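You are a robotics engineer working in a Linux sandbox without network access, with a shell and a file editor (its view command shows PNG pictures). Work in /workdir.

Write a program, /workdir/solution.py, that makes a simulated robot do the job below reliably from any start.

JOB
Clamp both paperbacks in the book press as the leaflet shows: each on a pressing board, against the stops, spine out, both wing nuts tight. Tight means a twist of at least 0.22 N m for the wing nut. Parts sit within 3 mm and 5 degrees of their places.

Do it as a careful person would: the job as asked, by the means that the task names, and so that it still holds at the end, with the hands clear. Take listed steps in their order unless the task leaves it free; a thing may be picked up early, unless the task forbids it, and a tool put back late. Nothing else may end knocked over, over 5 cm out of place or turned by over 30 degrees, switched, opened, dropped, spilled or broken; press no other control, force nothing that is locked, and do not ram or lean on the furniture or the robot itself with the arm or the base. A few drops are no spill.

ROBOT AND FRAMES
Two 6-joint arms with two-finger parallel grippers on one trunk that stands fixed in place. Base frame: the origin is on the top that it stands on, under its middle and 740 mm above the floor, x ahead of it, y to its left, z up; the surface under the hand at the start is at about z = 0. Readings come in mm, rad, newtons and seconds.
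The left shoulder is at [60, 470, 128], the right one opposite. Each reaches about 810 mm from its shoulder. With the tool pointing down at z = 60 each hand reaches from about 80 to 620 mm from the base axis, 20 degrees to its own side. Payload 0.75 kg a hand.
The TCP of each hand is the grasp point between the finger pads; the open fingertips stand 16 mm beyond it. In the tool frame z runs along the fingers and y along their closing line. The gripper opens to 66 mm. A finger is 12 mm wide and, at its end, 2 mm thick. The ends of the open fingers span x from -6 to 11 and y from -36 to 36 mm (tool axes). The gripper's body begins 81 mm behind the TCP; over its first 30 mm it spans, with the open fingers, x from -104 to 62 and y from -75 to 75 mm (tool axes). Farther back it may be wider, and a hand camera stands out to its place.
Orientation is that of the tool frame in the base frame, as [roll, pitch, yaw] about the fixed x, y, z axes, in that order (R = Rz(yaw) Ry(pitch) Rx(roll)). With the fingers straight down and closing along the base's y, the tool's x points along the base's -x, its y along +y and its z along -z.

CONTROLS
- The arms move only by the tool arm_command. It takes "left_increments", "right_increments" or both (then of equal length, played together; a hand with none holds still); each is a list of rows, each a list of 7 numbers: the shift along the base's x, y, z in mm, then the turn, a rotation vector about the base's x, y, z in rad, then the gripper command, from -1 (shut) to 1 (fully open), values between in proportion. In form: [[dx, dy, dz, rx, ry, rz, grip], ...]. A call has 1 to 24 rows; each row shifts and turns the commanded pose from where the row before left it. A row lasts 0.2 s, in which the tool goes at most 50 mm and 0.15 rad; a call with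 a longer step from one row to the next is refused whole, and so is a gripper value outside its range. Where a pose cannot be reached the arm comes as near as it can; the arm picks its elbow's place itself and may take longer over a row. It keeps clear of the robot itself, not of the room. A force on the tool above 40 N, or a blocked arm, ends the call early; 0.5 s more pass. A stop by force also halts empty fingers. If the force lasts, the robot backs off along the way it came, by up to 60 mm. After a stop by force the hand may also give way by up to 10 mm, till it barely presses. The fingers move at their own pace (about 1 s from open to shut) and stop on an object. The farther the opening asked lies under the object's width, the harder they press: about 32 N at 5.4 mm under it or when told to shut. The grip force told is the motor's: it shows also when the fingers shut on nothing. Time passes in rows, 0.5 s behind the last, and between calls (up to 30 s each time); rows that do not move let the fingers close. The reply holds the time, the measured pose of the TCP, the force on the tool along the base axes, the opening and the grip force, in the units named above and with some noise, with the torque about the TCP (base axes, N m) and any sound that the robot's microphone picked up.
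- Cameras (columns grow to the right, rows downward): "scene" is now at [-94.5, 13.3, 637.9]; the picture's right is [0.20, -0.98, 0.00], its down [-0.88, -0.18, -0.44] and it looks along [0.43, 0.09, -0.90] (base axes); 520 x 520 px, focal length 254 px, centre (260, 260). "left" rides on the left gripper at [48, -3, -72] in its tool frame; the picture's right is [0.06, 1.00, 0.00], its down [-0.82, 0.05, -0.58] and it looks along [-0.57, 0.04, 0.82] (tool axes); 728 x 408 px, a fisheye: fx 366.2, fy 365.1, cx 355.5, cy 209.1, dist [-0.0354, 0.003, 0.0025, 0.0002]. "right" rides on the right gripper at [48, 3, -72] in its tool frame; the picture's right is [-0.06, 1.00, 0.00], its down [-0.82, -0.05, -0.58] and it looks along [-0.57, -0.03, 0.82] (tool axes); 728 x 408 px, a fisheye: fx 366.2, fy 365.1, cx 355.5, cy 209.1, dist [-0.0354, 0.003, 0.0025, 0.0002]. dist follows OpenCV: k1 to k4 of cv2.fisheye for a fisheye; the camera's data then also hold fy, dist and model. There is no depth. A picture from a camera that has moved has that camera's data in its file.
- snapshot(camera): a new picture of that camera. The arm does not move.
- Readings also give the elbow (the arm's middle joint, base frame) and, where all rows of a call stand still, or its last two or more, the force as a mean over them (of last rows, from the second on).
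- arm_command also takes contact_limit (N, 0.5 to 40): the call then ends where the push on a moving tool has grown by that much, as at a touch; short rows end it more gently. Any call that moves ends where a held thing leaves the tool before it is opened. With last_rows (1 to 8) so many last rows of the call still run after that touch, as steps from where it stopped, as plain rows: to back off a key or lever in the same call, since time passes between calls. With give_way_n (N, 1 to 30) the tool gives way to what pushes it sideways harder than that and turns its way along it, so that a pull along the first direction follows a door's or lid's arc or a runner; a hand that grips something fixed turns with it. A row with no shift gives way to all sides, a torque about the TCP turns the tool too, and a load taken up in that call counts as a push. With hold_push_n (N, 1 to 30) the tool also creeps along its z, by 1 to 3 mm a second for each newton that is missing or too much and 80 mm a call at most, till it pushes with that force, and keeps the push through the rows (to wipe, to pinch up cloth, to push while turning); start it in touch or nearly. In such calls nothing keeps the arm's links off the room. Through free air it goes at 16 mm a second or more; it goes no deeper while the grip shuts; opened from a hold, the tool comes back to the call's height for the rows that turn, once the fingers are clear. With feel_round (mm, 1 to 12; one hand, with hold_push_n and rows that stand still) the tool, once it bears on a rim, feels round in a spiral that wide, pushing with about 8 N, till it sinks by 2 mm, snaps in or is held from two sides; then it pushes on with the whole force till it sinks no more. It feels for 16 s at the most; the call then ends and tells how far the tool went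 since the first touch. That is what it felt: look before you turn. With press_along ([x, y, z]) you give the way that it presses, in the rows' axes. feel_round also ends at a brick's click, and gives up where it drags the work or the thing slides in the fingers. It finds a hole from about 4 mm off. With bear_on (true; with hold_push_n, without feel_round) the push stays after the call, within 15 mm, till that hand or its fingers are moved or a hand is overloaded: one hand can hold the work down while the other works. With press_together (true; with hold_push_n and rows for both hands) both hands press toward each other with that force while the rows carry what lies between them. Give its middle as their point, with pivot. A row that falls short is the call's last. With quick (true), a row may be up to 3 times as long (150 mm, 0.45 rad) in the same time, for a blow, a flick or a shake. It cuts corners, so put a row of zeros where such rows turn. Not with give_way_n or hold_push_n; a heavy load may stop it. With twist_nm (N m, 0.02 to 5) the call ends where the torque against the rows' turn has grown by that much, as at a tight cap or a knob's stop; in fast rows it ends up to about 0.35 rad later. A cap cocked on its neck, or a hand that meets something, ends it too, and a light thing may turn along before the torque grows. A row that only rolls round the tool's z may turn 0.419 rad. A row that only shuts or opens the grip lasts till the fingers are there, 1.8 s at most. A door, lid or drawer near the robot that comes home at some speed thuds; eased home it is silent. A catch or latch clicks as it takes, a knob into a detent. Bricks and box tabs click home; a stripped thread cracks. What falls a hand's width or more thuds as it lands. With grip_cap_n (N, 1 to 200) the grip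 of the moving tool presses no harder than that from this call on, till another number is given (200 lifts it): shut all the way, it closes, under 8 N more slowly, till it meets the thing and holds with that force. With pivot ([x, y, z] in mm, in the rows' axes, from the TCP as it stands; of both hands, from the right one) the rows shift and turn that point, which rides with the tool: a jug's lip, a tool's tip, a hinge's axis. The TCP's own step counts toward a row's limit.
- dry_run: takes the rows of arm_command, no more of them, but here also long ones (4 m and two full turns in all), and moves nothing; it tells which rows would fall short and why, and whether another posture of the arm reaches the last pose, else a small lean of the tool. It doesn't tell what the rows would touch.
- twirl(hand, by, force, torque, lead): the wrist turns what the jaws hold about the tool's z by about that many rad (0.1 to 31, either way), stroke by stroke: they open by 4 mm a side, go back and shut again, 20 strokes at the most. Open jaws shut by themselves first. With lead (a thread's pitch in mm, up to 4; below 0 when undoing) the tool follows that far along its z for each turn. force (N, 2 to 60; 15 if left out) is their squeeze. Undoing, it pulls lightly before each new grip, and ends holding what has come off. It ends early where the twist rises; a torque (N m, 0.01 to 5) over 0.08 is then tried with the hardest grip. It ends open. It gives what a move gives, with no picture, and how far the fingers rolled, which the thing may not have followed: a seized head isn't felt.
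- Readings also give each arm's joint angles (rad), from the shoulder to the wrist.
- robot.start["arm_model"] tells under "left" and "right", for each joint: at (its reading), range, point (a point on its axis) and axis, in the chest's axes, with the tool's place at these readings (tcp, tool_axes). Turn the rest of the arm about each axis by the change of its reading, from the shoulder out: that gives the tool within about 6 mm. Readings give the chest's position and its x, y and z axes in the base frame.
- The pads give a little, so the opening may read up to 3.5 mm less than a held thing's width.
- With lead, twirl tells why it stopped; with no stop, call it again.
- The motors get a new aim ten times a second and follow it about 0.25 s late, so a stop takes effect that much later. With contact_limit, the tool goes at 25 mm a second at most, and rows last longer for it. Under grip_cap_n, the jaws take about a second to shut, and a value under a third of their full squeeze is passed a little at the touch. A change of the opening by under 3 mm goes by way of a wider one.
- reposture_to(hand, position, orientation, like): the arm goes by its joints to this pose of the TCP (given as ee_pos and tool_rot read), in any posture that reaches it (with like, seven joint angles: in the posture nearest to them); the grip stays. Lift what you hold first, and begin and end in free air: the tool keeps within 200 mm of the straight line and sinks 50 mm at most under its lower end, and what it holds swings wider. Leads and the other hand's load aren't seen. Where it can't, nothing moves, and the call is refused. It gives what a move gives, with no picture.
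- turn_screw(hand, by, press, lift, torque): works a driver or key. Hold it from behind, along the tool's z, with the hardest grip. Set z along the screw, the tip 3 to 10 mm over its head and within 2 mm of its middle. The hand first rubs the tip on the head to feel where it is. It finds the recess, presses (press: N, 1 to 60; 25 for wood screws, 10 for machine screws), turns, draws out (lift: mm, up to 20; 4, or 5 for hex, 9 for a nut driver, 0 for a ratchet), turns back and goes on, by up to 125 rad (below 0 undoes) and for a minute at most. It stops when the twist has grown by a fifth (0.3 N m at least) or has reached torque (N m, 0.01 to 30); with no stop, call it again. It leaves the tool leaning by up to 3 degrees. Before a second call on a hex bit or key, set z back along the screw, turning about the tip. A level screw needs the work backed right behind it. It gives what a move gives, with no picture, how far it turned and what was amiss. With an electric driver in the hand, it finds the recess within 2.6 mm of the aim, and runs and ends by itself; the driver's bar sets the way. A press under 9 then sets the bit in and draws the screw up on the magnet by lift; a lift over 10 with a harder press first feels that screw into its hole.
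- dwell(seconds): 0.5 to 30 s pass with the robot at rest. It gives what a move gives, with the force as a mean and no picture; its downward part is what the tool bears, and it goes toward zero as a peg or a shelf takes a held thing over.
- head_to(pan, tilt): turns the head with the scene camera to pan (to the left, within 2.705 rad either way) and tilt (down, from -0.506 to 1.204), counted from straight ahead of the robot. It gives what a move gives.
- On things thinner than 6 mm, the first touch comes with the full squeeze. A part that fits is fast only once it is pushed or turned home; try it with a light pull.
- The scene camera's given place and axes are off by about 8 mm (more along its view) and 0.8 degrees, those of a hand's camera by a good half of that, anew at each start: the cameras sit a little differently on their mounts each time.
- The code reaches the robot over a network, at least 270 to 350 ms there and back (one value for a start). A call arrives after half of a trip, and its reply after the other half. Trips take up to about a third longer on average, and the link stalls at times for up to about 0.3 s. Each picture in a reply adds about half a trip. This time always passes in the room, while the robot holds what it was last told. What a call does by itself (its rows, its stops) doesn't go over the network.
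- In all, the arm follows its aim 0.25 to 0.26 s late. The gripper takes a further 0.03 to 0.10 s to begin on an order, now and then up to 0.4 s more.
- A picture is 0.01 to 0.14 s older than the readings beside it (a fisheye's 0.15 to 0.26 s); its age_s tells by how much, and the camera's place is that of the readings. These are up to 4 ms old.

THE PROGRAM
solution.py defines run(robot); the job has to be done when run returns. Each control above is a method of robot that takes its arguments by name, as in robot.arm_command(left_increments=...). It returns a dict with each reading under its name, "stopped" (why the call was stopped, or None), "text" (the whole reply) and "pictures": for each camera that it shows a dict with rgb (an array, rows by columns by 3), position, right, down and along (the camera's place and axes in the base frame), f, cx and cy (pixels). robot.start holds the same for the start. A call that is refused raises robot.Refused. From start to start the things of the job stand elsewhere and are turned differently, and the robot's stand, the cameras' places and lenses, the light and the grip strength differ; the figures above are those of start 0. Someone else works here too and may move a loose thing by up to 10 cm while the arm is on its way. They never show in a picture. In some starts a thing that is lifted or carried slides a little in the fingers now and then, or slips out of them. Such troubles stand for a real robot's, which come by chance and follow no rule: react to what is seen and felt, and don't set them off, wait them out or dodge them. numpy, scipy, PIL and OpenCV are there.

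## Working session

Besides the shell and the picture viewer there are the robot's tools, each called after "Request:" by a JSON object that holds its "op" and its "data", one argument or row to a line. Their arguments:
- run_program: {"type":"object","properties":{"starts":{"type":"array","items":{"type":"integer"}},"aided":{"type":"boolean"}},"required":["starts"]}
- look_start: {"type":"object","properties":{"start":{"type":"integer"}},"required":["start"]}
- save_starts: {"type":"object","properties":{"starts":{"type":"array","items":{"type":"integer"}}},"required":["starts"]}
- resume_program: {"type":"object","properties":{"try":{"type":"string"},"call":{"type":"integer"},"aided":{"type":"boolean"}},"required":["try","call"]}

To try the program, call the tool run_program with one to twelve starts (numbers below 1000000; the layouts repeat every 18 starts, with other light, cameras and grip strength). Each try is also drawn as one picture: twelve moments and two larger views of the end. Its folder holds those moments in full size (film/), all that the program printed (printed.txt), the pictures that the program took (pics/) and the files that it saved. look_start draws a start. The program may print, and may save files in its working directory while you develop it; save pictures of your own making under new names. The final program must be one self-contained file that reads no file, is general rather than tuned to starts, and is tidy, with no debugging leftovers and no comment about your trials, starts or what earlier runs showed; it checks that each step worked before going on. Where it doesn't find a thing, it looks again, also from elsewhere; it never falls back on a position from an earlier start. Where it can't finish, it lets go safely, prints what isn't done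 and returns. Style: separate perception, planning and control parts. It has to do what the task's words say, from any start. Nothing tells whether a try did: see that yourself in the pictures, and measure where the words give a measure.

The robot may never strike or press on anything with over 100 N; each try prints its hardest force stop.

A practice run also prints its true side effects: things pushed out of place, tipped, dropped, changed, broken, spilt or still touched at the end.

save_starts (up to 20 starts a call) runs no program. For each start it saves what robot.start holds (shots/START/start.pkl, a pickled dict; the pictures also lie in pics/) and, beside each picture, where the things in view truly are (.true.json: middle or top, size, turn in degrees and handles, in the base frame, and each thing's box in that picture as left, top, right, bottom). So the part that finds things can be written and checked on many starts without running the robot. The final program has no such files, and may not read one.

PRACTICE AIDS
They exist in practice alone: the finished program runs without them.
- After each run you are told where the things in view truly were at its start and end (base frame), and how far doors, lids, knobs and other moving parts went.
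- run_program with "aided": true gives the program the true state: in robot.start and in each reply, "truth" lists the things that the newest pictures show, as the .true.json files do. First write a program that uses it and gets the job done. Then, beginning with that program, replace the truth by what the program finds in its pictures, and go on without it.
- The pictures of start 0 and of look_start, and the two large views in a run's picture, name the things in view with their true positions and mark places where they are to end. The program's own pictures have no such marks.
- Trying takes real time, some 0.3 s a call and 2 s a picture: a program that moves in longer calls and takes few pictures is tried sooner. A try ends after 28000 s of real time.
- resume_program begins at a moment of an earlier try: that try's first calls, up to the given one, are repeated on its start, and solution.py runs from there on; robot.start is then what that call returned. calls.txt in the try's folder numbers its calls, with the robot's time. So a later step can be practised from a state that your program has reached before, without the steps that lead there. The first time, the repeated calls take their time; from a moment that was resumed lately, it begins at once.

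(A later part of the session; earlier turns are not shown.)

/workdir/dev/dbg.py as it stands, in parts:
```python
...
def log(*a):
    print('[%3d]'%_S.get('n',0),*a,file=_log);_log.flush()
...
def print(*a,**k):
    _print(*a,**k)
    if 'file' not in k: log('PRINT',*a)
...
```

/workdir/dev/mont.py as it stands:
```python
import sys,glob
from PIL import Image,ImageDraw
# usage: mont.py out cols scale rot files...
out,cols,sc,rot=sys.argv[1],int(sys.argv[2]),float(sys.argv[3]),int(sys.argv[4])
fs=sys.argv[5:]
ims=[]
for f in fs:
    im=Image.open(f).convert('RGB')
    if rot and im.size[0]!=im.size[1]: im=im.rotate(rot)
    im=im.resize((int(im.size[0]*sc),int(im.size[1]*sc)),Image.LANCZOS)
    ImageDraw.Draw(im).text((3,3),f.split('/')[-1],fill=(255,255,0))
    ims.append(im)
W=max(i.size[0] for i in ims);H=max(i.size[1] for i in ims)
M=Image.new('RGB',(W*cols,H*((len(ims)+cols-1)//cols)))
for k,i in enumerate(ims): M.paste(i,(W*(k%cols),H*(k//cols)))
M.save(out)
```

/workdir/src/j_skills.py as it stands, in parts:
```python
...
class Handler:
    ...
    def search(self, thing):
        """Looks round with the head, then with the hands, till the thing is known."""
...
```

Request:
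{"op": "run_program", "data": {
  "starts": [22,23,35,29,32,26,24,7,10,15]
}}

```text
start 22: the program ran to its end; ended at 713 s after 316 calls; force stops 0; side effects: none; picture: runs/026_start22/film.png
truly, at the start (base frame, mm): press base middle [237.0, 135.0, 67.0], turned 177.0 degrees; pressing board middle [288.0, 472.0, 27.0], turned -108.0 degrees; green paperback middle [409.0, -79.0, 61.0], turned -91.0 degrees; pressing board middle [400.0, 436.0, 27.0], turned -108.0 degrees; pink paperback middle [408.0, -134.0, 61.0], turned -91.0 degrees; press platen middle [265.0, -162.0, 43.0], turned -91.0 degrees; wing nut middle [340.0, -220.0, 20.0], turned 61.0 degrees; wing nut middle [620.0, -202.0, 12.0], turned 177.0 degrees; press parts holder middle [353.0, -163.0, 15.0], turned -91.0 degrees; book press leaflet middle [615.0, 144.0, 133.0], turned -90.0 degrees; board rest middle [344.0, 454.0, 11.0], turned -108.0 degrees; chalk packet middle [680.0, -335.0, 70.0], turned -93.0 degrees
truly, at the end (base frame, mm): press base middle [237.0, 136.0, 67.0], turned 177.0 degrees; pressing board middle [288.0, 472.0, 27.0], turned -108.0 degrees; green paperback middle [239.0, 141.0, 69.0], turned 86.0 degrees; pressing board middle [237.0, 135.0, 55.0], turned 177.0 degrees; pink paperback middle [408.0, -134.0, 61.0], turned -91.0 degrees; press platen middle [265.0, -162.0, 43.0], turned -91.0 degrees; wing nut middle [340.0, -220.0, 20.0], turned 61.0 degrees; board rest middle [344.0, 454.0, 11.0], turned -108.0 degrees

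start 23: the program ran to its end; ended at 778 s after 335 calls; force stops 0; side effects: none; picture: runs/026_start23/film.png
truly, at the start (base frame, mm): press base middle [365.0, 19.0, 67.0], turned -169.0 degrees; pressing board middle [268.0, 424.0, 27.0], turned -116.0 degrees; green paperback middle [410.0, -135.0, 61.0], turned -90.0 degrees; pressing board middle [373.0, 372.0, 27.0], turned -116.0 degrees; pink paperback middle [410.0, -190.0, 61.0], turned -90.0 degrees; press platen middle [267.0, -220.0, 43.0], turned -90.0 degrees; wing nut middle [370.0, -323.0, 20.0], turned 33.0 degrees; wing nut middle [547.0, -304.0, 12.0], turned -75.0 degrees; book press leaflet middle [614.0, 57.0, 133.0], turned -90.0 degrees; press parts holder middle [355.0, -220.0, 15.0], turned -90.0 degrees; board rest middle [321.0, 398.0, 11.0], turned -116.0 degrees
truly, at the end (base frame, mm): press base middle [362.0, 20.0, 67.0], turned -170.0 degrees; pressing board middle [268.0, 424.0, 27.0], turned -116.0 degrees; green paperback middle [360.0, 26.0, 69.0], turned 99.0 degrees; pressing board middle [362.0, 19.0, 55.0], turned 10.0 degrees; pink paperback middle [410.0, -190.0, 61.0], turned -90.0 degrees; press platen middle [267.0, -220.0, 43.0], turned -90.0 degrees; wing nut middle [370.0, -323.0, 20.0], turned 33.0 degrees; wing nut middle [547.0, -304.0, 12.0], turned -75.0 degrees; board rest middle [321.0, 398.0, 11.0], turned -116.0 degrees; press parts holder middle [355.0, -220.0, 15.0], turned -90.0 degrees

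start 35: the program ran to its end; ended at 839 s after 352 calls; force stops 0; side effects: none; picture: runs/026_start35/film.png
truly, at the start (base frame, mm): press base middle [361.0, 16.0, 67.0], turned -10.0 degrees; pressing board middle [277.0, 266.0, 27.0], turned -57.0 degrees; green paperback middle [410.0, -135.0, 61.0], turned -90.0 degrees; pressing board middle [376.0, 330.0, 27.0], turned -57.0 degrees; pink paperback middle [410.0, -190.0, 61.0], turned -90.0 degrees; press platen middle [267.0, -220.0, 43.0], turned -90.0 degrees; wing nut middle [370.0, -280.0, 20.0], turned -90.0 degrees; wing nut middle [484.0, -269.0, 20.0], turned -136.0 degrees; press parts holder middle [355.0, -220.0, 15.0], turned -90.0 degrees; book press leaflet middle [621.0, 43.0, 133.0], turned -88.0 degrees; board rest middle [326.0, 298.0, 11.0], turned -57.0 degrees; chalk packet middle [680.0, -385.0, 70.0], turned -93.0 degrees; eraser packet middle [680.0, -385.0, 42.0], turned -88.0 degrees; staple packet middle [680.0, -385.0, 14.0], turned -91.0 degrees; book pocket packet middle [660.0, -505.0, 85.0], turned -88.0 degrees; carbon paper packet middle [660.0, -505.0, 51.0], turned -91.0 degrees
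truly, at the end (base frame, mm): press base middle [361.0, 15.0, 67.0], turned -9.0 degrees; pressing board middle [362.0, 15.0, 55.0], turned -10.0 degrees; green paperback middle [362.0, 9.0, 69.0], turned -98.0 degrees; pressing board middle [376.0, 330.0, 27.0], turned -57.0 degrees; pink paperback middle [410.0, -190.0, 61.0], turned -90.0 degrees; press platen middle [267.0, -220.0, 43.0], turned -90.0 degrees; wing nut middle [370.0, -280.0, 20.0], turned -90.0 degrees; wing nut middle [484.0, -269.0, 20.0], turned -136.0 degrees; board rest middle [326.0, 298.0, 11.0], turned -57.0 degrees; press parts holder middle [355.0, -220.0, 15.0], turned -90.0 degrees

start 29: the program ran to its end; ended at 740 s after 333 calls; force stops 0; side effects: none; picture: runs/026_start29/film.png
truly, at the start (base frame, mm): press base middle [319.0, 94.0, 67.0], turned 175.0 degrees; pressing board middle [290.0, 391.0, 27.0], turned -68.0 degrees; green paperback middle [406.0, -69.0, 61.0], turned -90.0 degrees; pressing board middle [399.0, 436.0, 27.0], turned -68.0 degrees; pink paperback middle [406.0, -124.0, 61.0], turned -90.0 degrees; press platen middle [407.0, -304.0, 26.0], turned -180.0 degrees; wing nut middle [342.0, -204.0, 20.0], turned 10.0 degrees; wing nut middle [521.0, -218.0, 7.0], turned -104.0 degrees; press parts holder middle [351.0, -154.0, 15.0], turned -90.0 degrees; book press leaflet middle [616.0, 159.0, 133.0], turned -92.0 degrees; board rest middle [344.0, 414.0, 11.0], turned -68.0 degrees; chalk packet middle [680.0, -335.0, 70.0], turned -93.0 degrees; eraser packet middle [680.0, -335.0, 42.0], turned -88.0 degrees; staple packet middle [680.0, -335.0, 14.0], turned -91.0 degrees; book pocket packet middle [660.0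, -455.0, 85.0], turned -88.0 degrees; carbon paper packet middle [660.0, -455.0, 51.0], turned -91.0 degrees
truly, at the end (base frame, mm): press base middle [315.0, 99.0, 67.0], turned 173.0 degrees; pressing board middle [290.0, 391.0, 27.0], turned -68.0 degrees; green paperback middle [315.0, 104.0, 69.0], turned 82.0 degrees; pressing board middle [314.0, 99.0, 55.0], turned -6.0 degrees; pink paperback middle [406.0, -124.0, 61.0], turned -90.0 degrees; press platen middle [407.0, -304.0, 26.0], turned -180.0 degrees; wing nut middle [342.0, -204.0, 20.0], turned 10.0 degrees; wing nut middle [521.0, -218.0, 7.0], turned -104.0 degrees; board rest middle [344.0, 414.0, 11.0], turned -68.0 degrees

start 32: the program ran to its end; ended at 870 s after 368 calls; force stops 0; side effects: none; picture: runs/026_start32/film.png
truly, at the start (base frame, mm): press base middle [194.0, 126.0, 67.0], turned -172.0 degrees; pressing board middle [220.0, 398.0, 27.0], turned -89.0 degrees; green paperback middle [354.0, -82.0, 61.0], turned -92.0 degrees; pressing board middle [338.0, 399.0, 27.0], turned -89.0 degrees; pink paperback middle [352.0, -137.0, 61.0], turned -92.0 degrees; press platen middle [208.0, -161.0, 43.0], turned -92.0 degrees; wing nut middle [309.0, -225.0, 20.0], turned -92.0 degrees; wing nut middle [418.0, -200.0, 20.0], turned -93.0 degrees; press parts holder middle [296.0, -164.0, 15.0], turned -92.0 degrees; book press leaflet middle [534.0, 194.0, 133.0], turned -85.0 degrees; chalk packet middle [630.0, -335.0, 70.0], turned -93.0 degrees; eraser packet middle [630.0, -335.0, 42.0], turned -88.0 degrees; staple packet middle [630.0, -335.0, 14.0], turned -91.0 degrees; book pocket packet middle [610.0, -455.0, 85.0],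 turned -88.0 degrees; carbon paper packet middle [610.0, -455.0, 51.0], turned -91.0 degrees; receipt slip packet middle [610.0, -455.0, 17.0], turned -86.0 degrees
truly, at the end (base frame, mm): press base middle [194.0, 127.0, 67.0], turned -172.0 degrees; pressing board middle [220.0, 398.0, 27.0], turned -89.0 degrees; green paperback middle [195.0, 133.0, 69.0], turned 98.0 degrees; pressing board middle [194.0, 127.0, 55.0], turned -172.0 degrees; pink paperback middle [352.0, -137.0, 61.0], turned -92.0 degrees; press platen middle [208.0, -161.0, 43.0], turned -92.0 degrees; wing nut middle [309.0, -225.0, 20.0], turned -92.0 degrees; wing nut middle [418.0, -200.0, 20.0], turned -93.0 degrees; board rest middle [279.0, 398.0, 11.0], turned -89.0 degrees; book pocket packet middle [610.0, -455.0, 85.0], turned -88.0 degrees; drawing pin packet middle [630.0, 575.0, 70.0], turned -91.0 degrees; carbon paper packet middle [610.0, -455.0, 51.0], turned -91.0 degrees

start 26: the program ran to its end; ended at 812 s after 350 calls; force stops 0; side effects: none; picture: runs/026_start26/film.png
truly, at the start (base frame, mm): press base middle [352.0, 106.0, 67.0], turned 136.0 degrees; pressing board middle [260.0, 453.0, 27.0], turned -101.0 degrees; green paperback middle [410.0, -85.0, 61.0], turned -90.0 degrees; pressing board middle [376.0, 429.0, 27.0], turned -101.0 degrees; pink paperback middle [410.0, -140.0, 61.0], turned -90.0 degrees; press platen middle [267.0, -170.0, 43.0], turned -90.0 degrees; wing nut middle [356.0, -257.0, 20.0], turned 19.0 degrees; wing nut middle [474.0, -252.0, 20.0], turned -36.0 degrees; press parts holder middle [355.0, -170.0, 15.0], turned -90.0 degrees; book press leaflet middle [627.0, 114.0, 133.0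], turned -91.0 degrees; board rest middle [318.0, 441.0, 11.0], turned -101.0 degrees; chalk packet middle [680.0, -335.0, 70.0], turned -93.0 degrees
truly, at the end (base frame, mm): press base middle [351.0, 107.0, 67.0], turned 136.0 degrees; pressing board middle [352.0, 107.0, 55.0], turned -43.0 degrees; green paperback middle [355.0, 112.0, 69.0], turned 47.0 degrees; pressing board middle [376.0, 429.0, 27.0], turned -101.0 degrees; pink paperback middle [410.0, -140.0, 61.0], turned -90.0 degrees; press platen middle [267.0, -170.0, 43.0], turned -90.0 degrees; wing nut middle [356.0, -257.0, 20.0], turned 19.0 degrees; board rest middle [318.0, 441.0, 11.0], turned -101.0 degrees

start 24: the program ran to its end; ended at 1754 s after 628 calls; force stops 0; side effects: none; picture: runs/026_start24/film.png
truly, at the start (base frame, mm): press base middle [236.0, 24.0, 67.0], turned -110.0 degrees; pressing board middle [252.0, 336.0, 27.0], turned -91.0 degrees; green paperback middle [408.0, -184.0, 61.0], turned -90.0 degrees; pressing board middle [370.0, 333.0, 27.0], turned -91.0 degrees; pink paperback middle [408.0, -239.0, 61.0], turned -90.0 degrees; press platen middle [265.0, -269.0, 43.0], turned -90.0 degrees; wing nut middle [368.0, -329.0, 20.0], turned -90.0 degrees; wing nut middle [431.0, -313.0, 20.0], turned 0.0 degrees; press parts holder middle [353.0, -269.0, 15.0], turned -90.0 degrees; board rest middle [311.0, 335.0, 11.0], turned -91.0 degrees; drawing pin packet middle [680.0, 475.0, 70.0], turned -91.0 degrees; price tag packet middle [660.0, 595.0, 85.0], turned -86.0 degrees; paper clip packet middle [680.0, 475.0, 42.0], turned -86.0 degrees; index card packet middle [660.0, 595.0, 51.0], turned -93.0 degrees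; rubber band packet middle [680.0, 475.0, 14.0], turned -93.0 degrees; envelope packet middle [660.0, 595.0, 17.0], turned -88.0 degrees
truly, at the end (base frame, mm): press base middle [242.0, 32.0, 67.0], turned -113.0 degrees; pressing board middle [243.0, 31.0, 55.0], turned -113.0 degrees; green paperback middle [155.0, 71.0, 34.0], turned 157.0 degrees; pressing board middle [370.0, 333.0, 27.0], turned -91.0 degrees; pink paperback middle [408.0, -239.0, 61.0], turned -90.0 degrees; press platen middle [265.0, -269.0, 43.0], turned -90.0 degrees; wing nut middle [368.0, -329.0, 20.0], turned -90.0 degrees; wing nut middle [431.0, -313.0, 20.0], turned 0.0 degrees; board rest middle [311.0, 335.0, 11.0], turned -91.0 degrees; press parts holder middle [353.0, -269.0, 15.0], turned -90.0 degrees
Trouble: the pressing board sticks on the studs.
Trouble: the green paperback isn't where it was put.
Trouble: the green paperback doesn't stay where it was.
Trouble: the green paperback doesn't stay where it was.
Trouble: the green paperback doesn't stay where it was.

start 7: the program ran to its end; ended at 880 s after 350 calls; force stops 0; side effects: none; picture: runs/026_start7/film.png
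truly, at the start (base frame, mm): press base middle [238.0, 77.0, 67.0], turned -21.0 degrees; pressing board middle [277.0, 488.0, 27.0], turned -127.0 degrees; green paperback middle [410.0, -85.0, 61.0], turned -90.0 degrees; pressing board middle [371.0, 416.0, 27.0], turned -127.0 degrees; pink paperback middle [410.0, -140.0, 61.0], turned -90.0 degrees; press platen middle [267.0, -170.0, 43.0], turned -90.0 degrees; wing nut middle [373.0, -268.0, 20.0], turned 86.0 degrees; wing nut middle [418.0, -261.0, 20.0], turned -51.0 degrees; press parts holder middle [355.0, -170.0, 15.0], turned -90.0 degrees; book press leaflet middle [600.0, 180.0, 133.0], turned -89.0 degrees; board rest middle [324.0, 452.0, 11.0], turned -127.0 degrees
truly, at the end (base frame, mm): press base middle [225.0, 85.0, 67.0], turned -22.0 degrees; pressing board middle [277.0, 488.0, 27.0], turned -127.0 degrees; green paperback middle [224.0, 79.0, 69.0], turned -112.0 degrees; pressing board middle [225.0, 85.0, 55.0], turned -21.0 degrees; pink paperback middle [410.0, -140.0, 61.0], turned -90.0 degrees; press platen middle [267.0, -170.0, 43.0], turned -90.0 degrees; wing nut middle [373.0, -268.0, 20.0], turned 86.0 degrees; wing nut middle [418.0, -261.0, 20.0], turned -51.0 degrees; board rest middle [324.0, 452.0, 11.0], turned -127.0 degrees

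start 10: the program ran to its end; ended at 365 s after 147 calls; force stops 6, the hardest at 40 N; side effects: none; picture: runs/026_start10/film.png
truly, at the start (base frame, mm): press base middle [249.0, 82.0, 67.0], turned 0.0 degrees; pressing board middle [240.0, 328.0, 27.0], turned -98.0 degrees; green paperback middle [410.0, -85.0, 61.0], turned -90.0 degrees; pressing board middle [356.0, 312.0, 27.0], turned -98.0 degrees; pink paperback middle [410.0, -140.0, 61.0], turned -90.0 degrees; press platen middle [267.0, -170.0, 43.0], turned -90.0 degrees; wing nut middle [344.0, -260.0, 20.0], turned -113.0 degrees; wing nut middle [484.0, -271.0, 20.0], turned 144.0 degrees; press parts holder middle [355.0, -170.0, 15.0], turned -90.0 degrees; book press leaflet middle [580.0, 232.0, 133.0], turned -83.0 degrees; board rest middle [298.0, 320.0, 11.0], turned -98.0 degrees; chalk packet middle [680.0, -335.0, 70.0], turned -93.0 degrees; eraser packet middle [680.0, -335.0, 42.0], turned -88.0 degrees; book pocket packet middle [660.0, -455.0, 85.0], turned -88.0 degrees; staple packet middle [680.0, -335.0, 14.0], turned -91.0 degrees; carbon paper packet middle [660.0, -455.0, 51.0], turned -91.0 degrees
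truly, at the end (base frame, mm): press base middle [256.0, 97.0, 67.0], turned 8.0 degrees; pressing board middle [257.0, 96.0, 55.0], turned -172.0 degrees; green paperback middle [410.0, -85.0, 61.0], turned -90.0 degrees; pressing board middle [356.0, 312.0, 27.0], turned -98.0 degrees; pink paperback middle [410.0, -140.0, 61.0], turned -90.0 degrees; press platen middle [267.0, -170.0, 43.0], turned -90.0 degrees; wing nut middle [344.0, -260.0, 20.0], turned -113.0 degrees; board rest middle [298.0, 320.0, 11.0], turned -98.0 degrees
Trouble: the left hand was stopped in row 20 (left hand): the force on the tool passed its limit at 40 N (the readings are from after the stop); the commanded pose is now the measured one.
Trouble: the left hand was stopped in row 4 (left hand): the force on the tool passed its limit at 40 N (the readings are from after the stop); the commanded pose is now the measured one.
Trouble: the left hand was stopped in row 9 (left hand): the force on the tool passed its limit at 40 N (the readings are from after the stop); the commanded pose is now the measured one.
Trouble: the left hand was stopped in row 3 (left hand): the force on the tool passed its limit at 40 N (the readings are from after the stop); the commanded pose is now the measured one.
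Trouble: the left hand has no free way.

start 15: the program ran to its end; ended at 801 s after 337 calls; force stops 0; side effects: none; picture: runs/026_start15/film.png
truly, at the start (base frame, mm): press base middle [229.0, 105.0, 67.0], turned 28.0 degrees; pressing board middle [277.0, 433.0, 27.0], turned -76.0 degrees; green paperback middle [410.0, -85.0, 61.0], turned -90.0 degrees; pressing board middle [392.0, 461.0, 27.0], turned -76.0 degrees; pink paperback middle [410.0, -140.0, 61.0], turned -90.0 degrees; press platen middle [267.0, -170.0, 43.0], turned -90.0 degrees; wing nut middle [355.0, -204.0, 20.0], turned 68.0 degrees; wing nut middle [477.0, -198.0, 20.0], turned 35.0 degrees; book press leaflet middle [612.0, 133.0, 133.0], turned -90.0 degrees; press parts holder middle [355.0, -170.0, 15.0], turned -90.0 degrees; board rest middle [334.0, 447.0, 11.0], turned -76.0 degrees
truly, at the end (base frame, mm): press base middle [230.0, 105.0, 67.0], turned 27.0 degrees; pressing board middle [277.0, 433.0, 27.0], turned -76.0 degrees; green paperback middle [235.0, 101.0, 69.0], turned -118.0 degrees; pressing board middle [229.0, 105.0, 55.0], turned -153.0 degrees; pink paperback middle [410.0, -141.0, 61.0], turned -90.0 degrees; press platen middle [267.0, -170.0, 43.0], turned -90.0 degrees; wing nut middle [355.0, -205.0, 20.0], turned 68.0 degrees; wing nut middle [477.0, -199.0, 20.0], turned 35.0 degrees; board rest middle [334.0, 447.0, 11.0], turned -76.0 degrees
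```

```bash
cd /workdir; python - <<'E'
import glob,re,collections
S=collections.defaultdict(list)
for d in sorted(glob.glob('runs/026_*')):
    row=[]
    for l in open(d+'/log.txt'):
        m=re.search(r'LEDGE (\S+) n (\d) passed (\w+)',l)
        if m:
            v='-' if m[2]=='0' else (m[2] if m[3]=='True' else 'F');S[m[1]].append(v);row.append(v)
    print(d,' '.join(''.join(row[i:i+5]) for i in range(0,len(row),5)))
for k,v in S.items(): print(k,dict(collections.Counter(v)))
E
for d in runs/026_*; do echo == $d; grep -E "SLID |PUSHED|PRINT" $d/log.txt | cut -c1-130 | tr -s ' '| head -10; done
```

```text
runs/026_start10 111-1 211-F 1--
runs/026_start15 31112 11122 11112 1-11-
runs/026_start22 1111- 12111 1---1 ---1-
runs/026_start23 111-- 1211- 11-1- 1--1-
runs/026_start24 1F1-- 2-11- 1111- ---1- ----1 ----- -11-- -1-1-
runs/026_start26 31111 F111- 3-11- F111-
runs/026_start29 11--1 --111 -1--- 11--1
runs/026_start32 1F113 11F11 F1111 F1111
runs/026_start35 13122 1311F F311F 1211F
runs/026_start7 F2F12 1F11F 2F11F 13111
circle1.4/7 {'1': 23, '2': 3, '-': 9, '3': 3, 'F': 6}
star3.5/4 {'1': 20, '-': 11, '2': 4, 'F': 4, '3': 4}
star3.5/7 {'1': 29, '-': 11, 'F': 2}
star5/5 {'-': 11, '1': 29, '2': 2}
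star2.5/2 {'1': 12, 'F': 6, '2': 5, '-': 18, '3': 1}
== runs/026_start10
[118] PRINT Trouble: the left hand was stopped in row 20 (left hand): the force on the tool passed its limit at 40 N (the readings
[122] PRINT Trouble: the left hand was stopped in row 4 (left hand): the force on the tool passed its limit at 40 N (the readings 
[130] PRINT Trouble: the left hand was stopped in row 9 (left hand): the force on the tool passed its limit at 40 N (the readings 
[134] PRINT Trouble: the left hand was stopped in row 3 (left hand): the force on the tool passed its limit at 40 N (the readings 
[141] PRINT Trouble: the left hand has no free way.
== runs/026_start15
[241] SLID force 7.0 way [ 2. 15.8] went [ 0. 10.1 -0.5] now [ -2. -10.8 0.4] calls 11
[251] PUSHED from [ -2. -10.8 0.4] to [-1.2 -0.3 -0.3]
[264] SLID force 7.0 way [4.4 0. ] went [ 1.3 -0.1 0.1] now [ 0.1 -0.3 -0.2] calls 13
[274] SLID force 7.0 way [-0.1 0. ] went [ 0. 0.2 -0.1] now [ 0.1 -0.1 -0.3] calls 10
[287] SLID force 4.0 way [3.8 0. ] went [ 1.7 -0.2 -0. ] now [ 1.9 -0.4 -0.3] calls 13
[300] SLID force 4.0 way [-1.9 0. ] went [-1.8 0.1 0.1] now [ 0. -0.2 -0.1] calls 13
[313] SLID force 10.0 way [4.9 0. ] went [3.9 0.2 0.1] now [ 4. 0. -0.] calls 13
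[326] SLID force 10.0 way [-4. 0.] went [-1.6 -0.8 0.2] now [ 2.4 -0.8 0.1] calls 13
[336] PUSHED from [ 2.4 -0.8 0.1] to [ 3.3 -0.3 -0.4]
== runs/026_start22
[223] SLID force 7.0 way [ 4.5 13.5] went [ 1.8 2.4 -0. ] now [ -2.7 -16.1 -0.7] calls 13
[232] PUSHED from [ -2.7 -16.1 -0.7] to [-3.8 -0.6 0.4]
[245] SLID force 7.0 way [3.6 0. ] went [ 3.1 0.2 -0.4] now [-0.8 -0.4 -0. ] calls 13
[258] SLID force 7.0 way [0.8 0. ] went [ 1.1 -1.7 -0. ] now [ 0.3 -2.1 -0.1] calls 13
[269] SLID force 4.0 way [5.4 0. ] went [ 3.6 -0.4 -0.1] now [ 4. -2.5 -0.1] calls 11
[281] SLID force 4.0 way [-4. 0.] went [-4.7 -0.1 0.3] now [-0.7 -2.6 0.2] calls 12
[294] SLID force 10.0 way [-3.2 0. ] went [-1.5 0.6 -0.1] now [-2.2 -2. 0.1] calls 13
[307] SLID force 10.0 way [2.2 0. ] went [1.1 0.1 0.1] now [-1.1 -2. 0.2] calls 13
[315] PUSHED from [-1.1 -2. 0.2] to [-2.9 -1.5 0.3]
== runs/026_start23
[242] SLID force 7.0 way [ 3.6 12. ] went [ 3.1 5.9 -0.2] now [ -0.5 -11. -0.2] calls 12
[251] PUSHED from [ -0.5 -11. -0.2] to [-0.7 -0.4 -0.1]
[263] SLID force 7.0 way [-5.4 0. ] went [-1.8 -0.9 -0.2] now [-2.5 -1.2 -0.3] calls 12
[276] SLID force 7.0 way [2.5 0. ] went [ 1.3 -0.4 -0. ] now [-1.2 -1.6 -0.3] calls 13
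[289] SLID force 4.0 way [3.6 0. ] went [1.1 0.1 0.2] now [-0.1 -1.5 -0.2] calls 13
[299] SLID force 4.0 way [0.1 0. ] went [-0.2 0.2 -0.2] now [-0.4 -1.3 -0.3] calls 10
[312] SLID force 10.0 way [3.6 0. ] went [ 1.7 0.1 -0.1] now [ 1.3 -1.2 -0.4] calls 13
[325] SLID force 10.0 way [-1.3 0. ] went [-0.6 0.3 0.2] now [ 0.7 -0.9 -0.2] calls 13
[334] PUSHED from [ 0.7 -0.9 -0.2] to [ 1.4 -0.6 -0. ]
== runs/026_start24
[172] PRINT Trouble: the pressing board sticks on the studs.
[331] SLID force 7.0 way [ 2. 13.9] went [ 0.7 16.2 -0.8] now [-1.3 -2.6 0.3] calls 15
[350] PRINT Trouble: the green paperback isn't where it was put.
[443] PRINT Trouble: the green paperback doesn't stay where it was.
[531] PRINT Trouble: the green paperback doesn't stay where it was.
[623] PRINT Trouble: the green paperback doesn't stay where it was.
== runs/026_start26
[252] SLID force 7.0 way [ 0.8 15.5] went [-0.2 2. -0.3] now [ -1.1 -18.5 -0.5] calls 14
[262] PUSHED from [ -1.1 -18.5 -0.5] to [-2.1 -1.2 1. ]
[276] SLID force 7.0 way [5.4 0. ] went [ 3.7 0.4 -0.5] now [ 1.6 -0.7 0.5] calls 14
[288] SLID force 7.0 way [-1.6 0. ] went [-1.4 0.4 -0. ] now [ 0.2 -0.3 0.5] calls 12
[301] SLID force 4.0 way [-3.6 0. ] went [-1.9 -0.1 0. ] now [-1.6 -0.4 0.5] calls 13
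[314] SLID force 4.0 way [1.6 0. ] went [ 2.3 -0.2 -0.1] now [ 0.7 -0.6 0.4] calls 13
[326] SLID force 10.0 way [-5.6 0. ] went [-3.2 0.1 -0. ] now [-2.4 -0.5 0.4] calls 12
[339] SLID force 10.0 way [2.4 0. ] went [ 3. -0. 0.] now [ 0.6 -0.5 0.4] calls 13
[349] PUSHED from [ 0.6 -0.5 0.4] to [ 0.6 -1.4 0.8]
== runs/026_start29
[238] SLID force 7.0 way [-8.3 13.3] went [-1.1 2.8 0.2] now [ 7.2 -15.5 -1.9] calls 14
[247] PUSHED from [ 7.2 -15.5 -1.9] to [ 5.7 -1.1 0.2]
[259] SLID force 7.0 way [-5.5 0. ] went [-1.4 0.5 -0.2] now [ 4.3 -0.6 0.1] calls 12
[272] SLID force 7.0 way [-4.3 0. ] went [-1.2 -1.2 -0.2] now [ 3.2 -1.8 -0.1] calls 13
[285] SLID force 4.0 way [-5. 0.] went [-1.1 0.2 0.1] now [ 2.1 -1.6 0. ] calls 13
[298] SLID force 4.0 way [-2.1 0. ] went [-1.6 0.9 0. ] now [ 0.4 -0.7 0.1] calls 13
[311] SLID force 10.0 way [3.6 0. ] went [ 3. -0.6 0. ] now [ 3.5 -1.3 0.1] calls 13
[324] SLID force 10.0 way [-3.5 0. ] went [-2.3 0.8 -0. ] now [ 1.2 -0.5 0. ] calls 13
[332] PUSHED from [ 1.2 -0.5 0. ] to [ 0.7 -1. 0.2]
== runs/026_start32
[274] SLID force 7.0 way [4.9 9.3] went [ 4.9 12. 0.1] now [-0. -2.4 -1.5] calls 13
[283] PUSHED from [-0. -2.4 -1.5] to [ 0. -0.7 0.6]
[296] SLID force 7.0 way [-5.5 0. ] went [-1.3 0.4 -0.5] now [-1.3 -0.4 0.1] calls 13
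[309] SLID force 7.0 way [1.3 0. ] went [ 0.8 -0.5 0.1] now [-0.5 -0.8 0.2] calls 13
[322] SLID force 4.0 way [3.8 0. ] went [ 0.6 0.3 -0.1] now [ 0.1 -0.6 0.1] calls 13
[332] SLID force 4.0 way [-0.1 0. ] went [-0.4 0.2 -0.1] now [-0.2 -0.3 0.1] calls 10
[345] SLID force 10.0 way [-4.9 0. ] went [-5.4 -0.3 0.2] now [-5.6 -0.6 0.3] calls 13
[358] SLID force 10.0 way [5.6 0. ] went [ 5.3 -0.4 -0.1] now [-0.3 -1. 0.2] calls 13
[367] PUSHED from [-0.3 -1. 0.2] to [-1.3 -0.7 0.6]
== runs/026_start35
[256] SLID force 7.0 way [ 0.8 13. ] went [ 0.7 3.3 -0.4] now [ -0.1 -14.7 -0.3] calls 14
[266] PUSHED from [ -0.1 -14.7 -0.3] to [ 0.6 -1.3 0. ]
[280] SLID force 7.0 way [-4.3 0. ] went [-1.1 1.8 -0.1] now [-0.5 0.4 -0. ] calls 14
[293] SLID force 7.0 way [0.5 0. ] went [ 0.2 -1.1 0. ] now [-0.3 -0.7 0. ] calls 13
[306] SLID force 4.0 way [4.8 0. ] went [ 1.2 -0.1 0.2] now [ 0.9 -0.8 0.2] calls 13
[316] SLID force 4.0 way [-0.9 0. ] went [-0.1 0. -0.1] now [ 0.7 -0.8 0.1] calls 10
[329] SLID force 10.0 way [5. 0.] went [ 2.1 0.4 -0. ] now [ 2.8 -0.4 0.1] calls 13
[342] SLID force 10.0 way [-2.8 0. ] went [-0.8 1. 0. ] now [2.1 0.6 0.1] calls 13
[351] PUSHED from [2.1 0.6 0.1] to [ 2.6 -1.4 0.4]
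== runs/026_start7
[251] SLID force 7.0 way [-0.5 13. ] went [-0.4 1. 0.3] now [ 0.1 -17. 0.5] calls 14
[261] PUSHED from [ 0.1 -17. 0.5] to [ 0.3 -0.4 0.4]
[275] SLID force 7.0 way [-5.7 0. ] went [-2.5 -0.1 -0.2] now [-2.1 -0.5 0.2] calls 14
[287] SLID force 7.0 way [2.1 0. ] went [ 0.7 0.2 -0.2] now [-1.4 -0.3 0. ] calls 12
[300] SLID force 4.0 way [-4.3 0. ] went [-1.3 -0.2 0.1] now [-2.8 -0.5 0.2] calls 13
[313] SLID force 4.0 way [2.8 0. ] went [ 0.8 -0.1 -0.1] now [-2. -0.6 0.1] calls 13
[326] SLID force 10.0 way [3.1 0. ] went [ 3.4 -0.8 0.1] now [ 1.4 -1.4 0.2] calls 13
[339] SLID force 10.0 way [-1.4 0. ] went [-0.2 -0.1 -0.1] now [ 1.3 -1.5 0.1] calls 13
[349] PUSHED from [ 1.3 -1.5 0.1] to [ 1.5 0. -0. ]
```

```bash
cd /workdir; grep -E "^\[(31[0-9]|3[2-5][0-9])\]" runs/026_start24/log.txt | grep -v "pressing board" | cut -c1-200 | head -40; ls runs/026_start24/ov_03[1-5]*
```

```text
[316]  see left green paperback OK (83 0.88 0.96) chi 4 d [-2.7  5.3  1.2 -0.6 -0.5  0.9] at [215.5  42.3  66.5] yaw -111.6 up [-0.8  0.3 57.3] 
[316]  see left press OK (137 0.90 0.81) chi 9 d [-0.2 -1.4  0.4 -0.9  0.2 -0.2] at [238.2  30.2  64.6] yaw -112.5 up [-1.2  0.  57.3] 
[316] INSPECT green paperback True [ -2.  -24.4  69.   -0.   -0.6   1.1]
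[316] SLIDE [ 2.  13.9  0. ] (7.0,)
[331]  see left green paperback OK (57 0.77 0.13) chi 5 d [-2.6 -0.2  2.5 -0.5  1.4 -0.6] at [230.1  34.1  68.3] yaw -112.1 up [-1.2 -0.6 57.3] 
[331]  see left press OK (180 0.92 0.87) chi 14 d [ 0.9 -0.6  1.3 -1.1 -0.2  0. ] at [238.1  29.9  65.4] yaw -112.5 up [-1.  -0.1 57.3] 
[331] INSPECT green paperback True [-1.3 -8.1 68.7  0.3  0.8  0.3]
[331] SLID force 7.0 way [ 2.  13.9] went [ 0.7 16.2 -0.8] now [-1.3 -2.6  0.3] calls 15
[331] PUSH [-1.3 -2.6  0.3]
[333]  see left press OK (236 0.67 0.47) (236 0.67 0.47) chi 12 d [ 0.5  1.3  1.3 -0.9  0.1  0.2] at [238.1  29.8  65.7] yaw -112.5 up [-0.8 -0.2 57.3] 
[333]  see left green paperback FAIL (112 0.35 0.17) chi 19 d [ 0.9 -1.4  0.7  1.2 -0.2  0.2] at [231.   34.1  67.7] yaw -112.2 up [-1.4 -0.8 57.3] 
[340]  see left green paperback FAIL (110 0.36 0.02) (108 0.39 0.01) chi 3 d [ 1.4 -3.3  0.   0.9 -1.1 -0.8] at [233.5  33.1  68.1] yaw -112.5 up [-0.8 -0.2 57.3] 
[340]  see left press OK (234 0.60 0.48) chi 9 d [ 0.3  1.3  1.3 -0.6 -0.   0.2] at [238.1  29.7  65.9] yaw -112.5 up [-0.7 -0.3 57.3] 
[343]  see left green paperback FAIL (115 0.40 0.04) (90 0.42 0.04) chi 14 d [-8.5 -0.5 -2.3 -0.6  2.2 -0.1] at [233.5  33.   68.3] yaw -112.5 up [-0.7 -0.3 57.3] 
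[343]  see left press OK (268 0.84 0.42) chi 4 d [ 0.5 -0.5  0.5 -0.5 -0.4 -0. ] at [238.   29.7  65.9] yaw -112.5 up [-0.5 -0.2 57.3] 
[346]  see left green paperback FAIL (96 0.65 -0.23) (96 0.66 -0.23) chi 5 d [ 2.1  5.1  2.   0.  -0.2 -0.2] at [233.4  33.   68.4] yaw -112.5 up [-0.5 -0.2 57.3] 
[346]  see left press OK (331 0.89 0.69) chi 5 d [-0.3 -1.4  0.8 -0.5  0.1 -0.3] at [238.   29.7  66.1] yaw -112.6 up [-0.5 -0.2 57.3] 
[350]  see right green paperback FAIL (99 0.53 0.06) (102 0.70 -0.34) chi 4 d [ 4.3  3.3 -0.3  0.8 -0.6 -0.1] at [233.3  33.1  68.5] yaw -112.5 up [-0.5 -0.2 57.3] 
[350]  see right press OK (239 0.78 0.45) chi 6 d [-0.4 -0.3  1.5 -0.7 -0.3 -0.1] at [238.1  29.9  66.3] yaw -112.5 up [-0.4 -0.2 57.3] 
[350] PRINT Trouble: the green paperback isn't where it was put.
[350] CLEAR left at [268.9 499.  308.9]  F [7.4 0.4 4.2] T [-0.03 -0.28  0.01] gap 66.1 0.1
[351] CLEAR right at [269.  -39.3 175.5]  F [ -6.3 -13.9  -4.6] T [ 0.03  0.03 -0.04] gap 65.7 0.1
[357]  see scene press OK (517 0.91 0.65) chi 0 d [ 0.   0.1 -0.2  0.  -0.   0. ] at [238.1  29.9  66.2] yaw -112.5 up [-0.4 -0.2 57.3] 
[357]  see scene pink paperback OK (135 0.99 0.69) chi 0 d [ 0.6 -0.7 -0.4  0.   0.1  0. ] at [ 406.4 -241.9   59.8] yaw -180.0 up [  0.  -57.3   0.1] 
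[357]  see scene platen OK (320 0.97 0.94) chi 0 d [-0.  -0.  -0.1  0.1 -0.  -0. ] at [ 265.3 -274.4   36.1] yaw -90.8 up [-1.2  1.3 57.3] 
[357]  see scene wing nut OK (121 0.91 0.57) chi 0 d [ 0.9  1.2 -1.7  0.6 -0.3 -0.1] at [ 369.8 -335.1    9.5] yaw -90.0 up [-2.3 -0.4 57.2] 
[357] SCAN [('press', [238, 30, 66], -113), ('press', [371, 337, 20], 90), ('pink ', [406, -242, 60], -180), ('plate', [265, -274, 36], -91), ('wing ', [370, -335, 9], -90), ('parts', [350, -271, 15],
[359]  see scene press OK (482 0.91 0.64) chi 15 d [ 1.9  1.3  1.3 -0.2 -0.   0.1] at [240.4  30.2  66.3] yaw -112.4 up [-0.5 -0.2 57.3] 
[359]  see scene pink paperback OK (135 0.99 0.68) chi 1 d [-0.8  0.7  0.6 -0.1  0.  -0.4] at [ 410.7 -240.9   58.7] yaw -179.8 up [  0.2 -57.3  -0.1] 
[359]  see scene platen OK (321 0.98 0.93) chi 4 d [-0.3 -0.3  2.5 -0.2  0.3  0.2] at [ 269. -273.   36.] yaw -90.5 up [-1.5  0.8 57.3] 
[359]  see scene wing nut OK (138 0.92 0.65) chi 2 d [-1.2 -1.8  3.5 -0.9  1.6  0.9] at [ 369.5 -330.4   15.6] yaw -88.9 up [-2.2 -2.  57.2] 
[359]  see scene wing nut OK (161 0.72 0.17) (152 0.88 -0.07) chi 1 d [-0.7  1.1 -1.2  0.3  0.5 -0.4] at [691.  614.1  10.4] yaw -44.5 up [ 2.2 -3.1 57.2] 
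[359] SCAN [('press', [241, 30, 66], -112), ('press', [373, 337, 22], 90), ('pink ', [411, -241, 58], -180), ('plate', [269, -273, 36], -90), ('wing ', [369, -330, 16], -89), ('parts', [354, -269, 15]
runs/026_start24/ov_0316_left.jpg
runs/026_start24/ov_0331_left.jpg
runs/026_start24/ov_0333_left.jpg
runs/026_start24/ov_0340_left.jpg
runs/026_start24/ov_0343_left.jpg
runs/026_start24/ov_0346_left.jpg
runs/026_start24/ov_0350_right.jpg
runs/026_start24/ov_0357_scene.jpg
runs/026_start24/ov_0359_scene.jpg
```

```bash
cd /workdir; grep -E "LEDGE|hold|in press|STOPPED|see left press " runs/026_start10/log.txt | cut -c1-175 | sed -n '/\[ 9[0-9]\]/,$p' | head -60
```

```text
[ 92]  see left press OK (141 0.74 0.81) chi 2 d [-0.5  0.  -0.2 -0.  -0.1  0.2] at [249.1  79.1  66.6] yaw 0.3 up [ 0.1  0.2 57.3] 
[ 92] hold left at [341.6  81.  114. ]  F [ 13.3 -17.3   7.6] T [0.38 0.22 0.08] gap 39.9 22.2
[ 92]    in press pressing board [ 1.2  1.1 97.8 -0.2 -3.2  0.2] holes [ 92.8 102.7]
[ 94]  see left press OK (165 0.76 0.85) chi 1 d [-0.1  0.1 -0.6  0.1 -0.1  0.1] at [249.   79.2  66.6] yaw 0.3 up [ 0.2  0.2 57.3] 
[ 94] hold left at [341.8  80.8 102.6]  F [  8.4 -10.    4.5] T [ 0.34  0.13 -0.06] gap 39.9 22.5
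[ 94]    in press pressing board [ 0.6  1.1 91.   0.7 -0.3  0.1] holes [90.5 91.4]
[ 94] LEDGE star3.5/7 n 1 passed True [90.5 91.4]
[ 97]  see left press OK (160 0.74 0.91) chi 0 d [-0.1 -0.1  0.3  0.  -0.  -0. ] at [249.   79.2  66.6] yaw 0.3 up [ 0.2  0.2 57.3] 
[ 97] hold left at [342.2  80.7 109.3]  F [  9.9 -11.1   1.2] T [ 0.26 -0.05 -0.03] gap 39.9 22.3
[ 97]    in press pressing board [ 0.9  0.6 97.6  0.5 -0.3  0.4] holes [97.1 98.1]
[ 97] LEDGE star5/5 n 0 passed True [97.1 98.1]
[100]  see left press OK (153 0.80 0.96) chi 5 d [ 1.3  0.7  0.2  0.2 -0.   0. ] at [249.1  79.2  66.6] yaw 0.3 up [ 0.1  0.1 57.3] 
[100] hold left at [342.7  78.3 113.8]  F [ 10.3 -11.2   5.7] T [ 0.37  0.45 -0.02] gap 39.9 22.0
[100]    in press pressing board [  1.2  -0.4 100.   -0.   -1.7  -0.6] holes [ 97.3 102.6]
[102]  see left press OK (157 0.74 0.95) chi 1 d [ 0.5 -0.3 -0.1  0.  -0.1  0.1] at [249.1  79.2  66.6] yaw 0.3 up [ 0.1  0.1 57.3] 
[102] hold left at [343.1  78.3 113.1]  F [ 3.4 -4.2 12.9] T [ 0.41  0.33 -0.03] gap 39.9 21.9
[102]    in press pressing board [ 1.2 -0.5 99.   0.1 -2.  -0.5] holes [ 95.9 102.1]
[104]  see left press OK (159 0.73 0.90) chi 1 d [ 0.4 -0.2 -0.   0.1 -0.  -0.1] at [249.2  79.2  66.6] yaw 0.3 up [ 0.1  0.1 57.3] 
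[104] hold left at [342.5  78.2 112.6]  F [-18.8  20.7  -2.1] T [-0.33 -0.26  0.08] gap 39.9 22.3
[104]    in press pressing board [-0.1 -0.5 99.2  0.  -1.5 -0.6] holes [ 96.9 101.6]
[106]  see left press OK (159 0.71 0.89) chi 3 d [ 0.5  0.5 -0.4  0.1 -0.1  0.1] at [249.1  79.3  66.5] yaw 0.3 up [ 0.1  0.1 57.3] 
[106] hold left at [343.1  78.4 112.4]  F [ 1.3 -1.7 10.5] T [ 0.33  0.28 -0.08] gap 39.9 22.1
[106]    in press pressing board [ 0.2 -0.3 99.5  0.2 -1.4 -0.6] holes [ 97.2 101.7]
[106] LEDGE star2.5/2 n 3 passed False [ 97.2 101.7]
[109]  see left press OK (160 0.75 0.88) chi 1 d [-0.2 -0.1  0.4  0.1 -0.1 -0. ] at [249.2  79.3  66.5] yaw 0.3 up [ 0.1  0.1 57.3] 
[109] hold left at [343.3  79.3 112.6]  F [ 2.  -5.2  6.5] T [ 0.34  0.39 -0.13] gap 39.9 21.8
[109]    in press pressing board [ 0.1 -0.1 97.7 -0.2 -2.7 -0.2] holes [ 93.4 101.9]
[111]  see left press OK (105 0.82 0.91) chi 10 d [-1.9  0.1 -1.1  0.2 -0.3  0.1] at [249.   79.5  66.6] yaw 0.3 up [ 0.2  0.1 57.3] 
[111] hold left at [345.4  80.8  99.6]  F [ 1.9 -5.   1.6] T [ 0.12  0.13 -0.03] gap 39.9 21.8
[111]    in press pressing board [ 1.8  0.7 87.3  0.8 -1.2  0.2] holes [85.5 89.2]
[111] LEDGE circle1.4/7 n 1 passed True [85.5 89.2]
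[114]  see left press OK (129 0.74 0.88) chi 3 d [-0.4  0.3  0.3  0.  -0.3  0.1] at [249.   79.5  66.6] yaw 0.3 up [ 0.2  0.1 57.3] 
[114] hold left at [345.2  79.7 109.8]  F [-0.7 -1.4  5.2] T [0.31 0.29 0.  ] gap 40.0 22.0
[114]    in press pressing board [ 2.   0.3 90.4 -0.  -5.8 -0.3] holes [81.3 99.5]
[114] LEDGE star3.5/4 n 0 passed True [81.3 99.5]
[117]  see left press OK (107 0.82 0.79) chi 4 d [ 0.8  0.3  0.5 -0.   0.4 -0.1] at [249.   79.5  66.6] yaw 0.3 up [ 0.2  0.1 57.3] 
[117] hold left at [345.5  79.4 111.6]  F [ 14.8 -14.8   5.7] T [ 0.42  0.34 -0.17] gap 39.9 21.2
[117]    in press pressing board [ 1.4 -0.2 90.8  0.7 -6.8 -0.1] holes [ 80.1 101.5]
[118] STOPPED arm_command stopped in row 20 (left hand): the force on the tool passed its limit at 40 N (the readings are from after the stop); the commanded pose is now the m
[120]  see left press OK (106 0.85 0.85) chi 2 d [ 0.3 -0.1 -0.3  0.2  0.1 -0.2] at [249.2  79.5  66.5] yaw 0.3 up [ 0.2  0.1 57.3] 
[120] hold left at [346.8  78.9  96.3]  F [ 14.9 -13.2   3.7] T [ 0.18  0.42 -0.16] gap 39.9 22.3
[120]    in press pressing board [ 1.4  0.1 77.7  2.5 -6.  -0.1] holes [68.4 87.1]
[122] STOPPED arm_command stopped in row 4 (left hand): the force on the tool passed its limit at 40 N (the readings are from after the stop); the commanded pose is now the me
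[124]  see left press OK (109 0.86 0.84) chi 2 d [ 0.1 -0.2  0.6 -0.   0.  -0.2] at [249.2  79.4  66.5] yaw 0.2 up [ 0.2  0.1 57.3] 
[124] hold left at [346.7  79.   97.9]  F [-2.9  2.5 -1.5] T [-0.12  0.21 -0.03] gap 39.9 22.3
[124]    in press pressing board [ 1.6  0.4 78.   3.5 -6.8  0.1] holes [67.3 88.6]
[128]  see left press OK (116 0.86 0.84) chi 8 d [ 1.1  0.3 -1.1  0.1 -0.   0.4] at [249.2  79.5  66.5] yaw 0.2 up [ 0.2  0.1 57.3] 
[128] hold left at [346.7  80.8  99.6]  F [-20.8  20.2  -4.1] T [-0.19 -0.45  0.27] gap 39.9 22.4
[128]    in press pressing board [ 0.8  0.4 84.3  1.5 -3.8  0.8] holes [78.2 90.3]
[128] LEDGE circle1.4/7 n 0 passed True [78.2 90.3]
[130] STOPPED arm_command stopped in row 9 (left hand): the force on the tool passed its limit at 40 N (the readings are from after the stop); the commanded pose is now the me
[132]  see left press OK (114 0.82 0.89) chi 2 d [-1.  -0.3 -0.2  0.1 -0.2 -0. ] at [249.1  79.5  66.5] yaw 0.2 up [ 0.2  0.1 57.3] 
[132] hold left at [347.   79.1  88.5]  F [ 3.4 -2.2  0.7] T [ 0.12  0.2  -0.06] gap 39.9 22.2
[132]    in press pressing board [ 1.8  0.  68.3  4.4 -6.6  0.2] holes [57.9 78.7]
[134] STOPPED arm_command stopped in row 3 (left hand): the force on the tool passed its limit at 40 N (the readings are from after the stop); the commanded pose is now the me
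[136]  see left press OK (112 0.85 0.90) chi 2 d [ 0.3  0.5  0.3  0.  -0.1 -0.1] at [249.1  79.5  66.5] yaw 0.2 up [ 0.2  0.1 57.3] 
[136] hold left at [347.2  79.1  89. ]  F [ 1.7 -1.6 -0.1] T [-0.05  0.28 -0.06] gap 39.9 21.5
[136]    in press pressing board [ 2.3 -1.  68.6  4.4 -6.8  0.6] holes [57.9 79.2]
[140] STOPPED arm_command stopped in row 6 (left hand): the force on the tool passed its limit at 40 N (the readings are from after the stop); the commanded pose is now the me
[143] STOPPED arm_command stopped in row 6 (left hand): the force on the tool passed its limit at 40 N (the readings are from after the stop); the commanded pose is now the me
```

```bash
cd /workdir; python dev/mont.py /tmp/m.jpg 2 0.9 0 runs/026_start24/ov_0316_left.jpg runs/026_start24/ov_0331_left.jpg runs/026_start24/ov_0333_left.jpg runs/026_start24/ov_0343_left.jpg; sed -n 306,334p runs/026_start24/calls.txt | tr '\n' '|'; grep -E "^\[(29[0-9]|30[0-9])\]" runs/026_start24/log.txt | grep -E "in press|hold|PLAN|STOP" | cut -c1-200
```

```text
306 714.7 s arm_command|307 715.9 s arm_command|308 717.2 s arm_command|309 718.5 s arm_command|310 720.1 s arm_command|311 721.8 s arm_command|312 726.1 s arm_command|313 727.3 s arm_command|314 729.9 s arm_command|315 732.3 s arm_command|316 732.7 s snapshot|317 740.0 s arm_command|318 745.7 s arm_command|319 746.9 s arm_command|320 748.8 s arm_command|321 751.7 s arm_command|322 752.9 s arm_command|323 754.6 s arm_command|324 757.7 s arm_command|325 760.9 s arm_command|326 762.9 s arm_command|327 764.7 s arm_command|328 766.6 s arm_command|329 769.1 s arm_command|330 771.0 s arm_command|331 771.2 s snapshot|332 775.2 s arm_command|333 775.5 s snapshot|334 779.7 s arm_command|[292] hold left at [128.6  31.3 126.7]  F [ -0.4   0.7 -11.7] T [-0.4  -0.01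 -0.06] gap 19.7 22.8
[292]    in press green paperback [  39.  -102.4   84.9   -7.2 -121.7  124.5] 
[297] hold left at [138.6  76.5 204.6]  F [ 0.8  7.3 -0.7] T [0.23 0.05 0.38] gap 19.7 22.9
[297]    in press green paperback [ -4.8 -71.7 181.7 -37.7  -2.3  -0.2] 
[300] hold left at [172.3  56.  152.8]  F [ -2.4 -15.4  -4.7] T [ 0.1  -0.22  0.24] gap 19.7 23.3
[300]    in press green paperback [  1.2 -33.  130.1 -37.1   0.7  -0.3] 
[305] hold left at [190.3  50.5 127.3]  F [-0.9  2.4 -5.6] T [ 0.18 -0.01  0.34] gap 19.7 22.8
[305]    in press green paperback [ -0.6 -14.6 104.8 -36.3   0.3  -0. ] 
```

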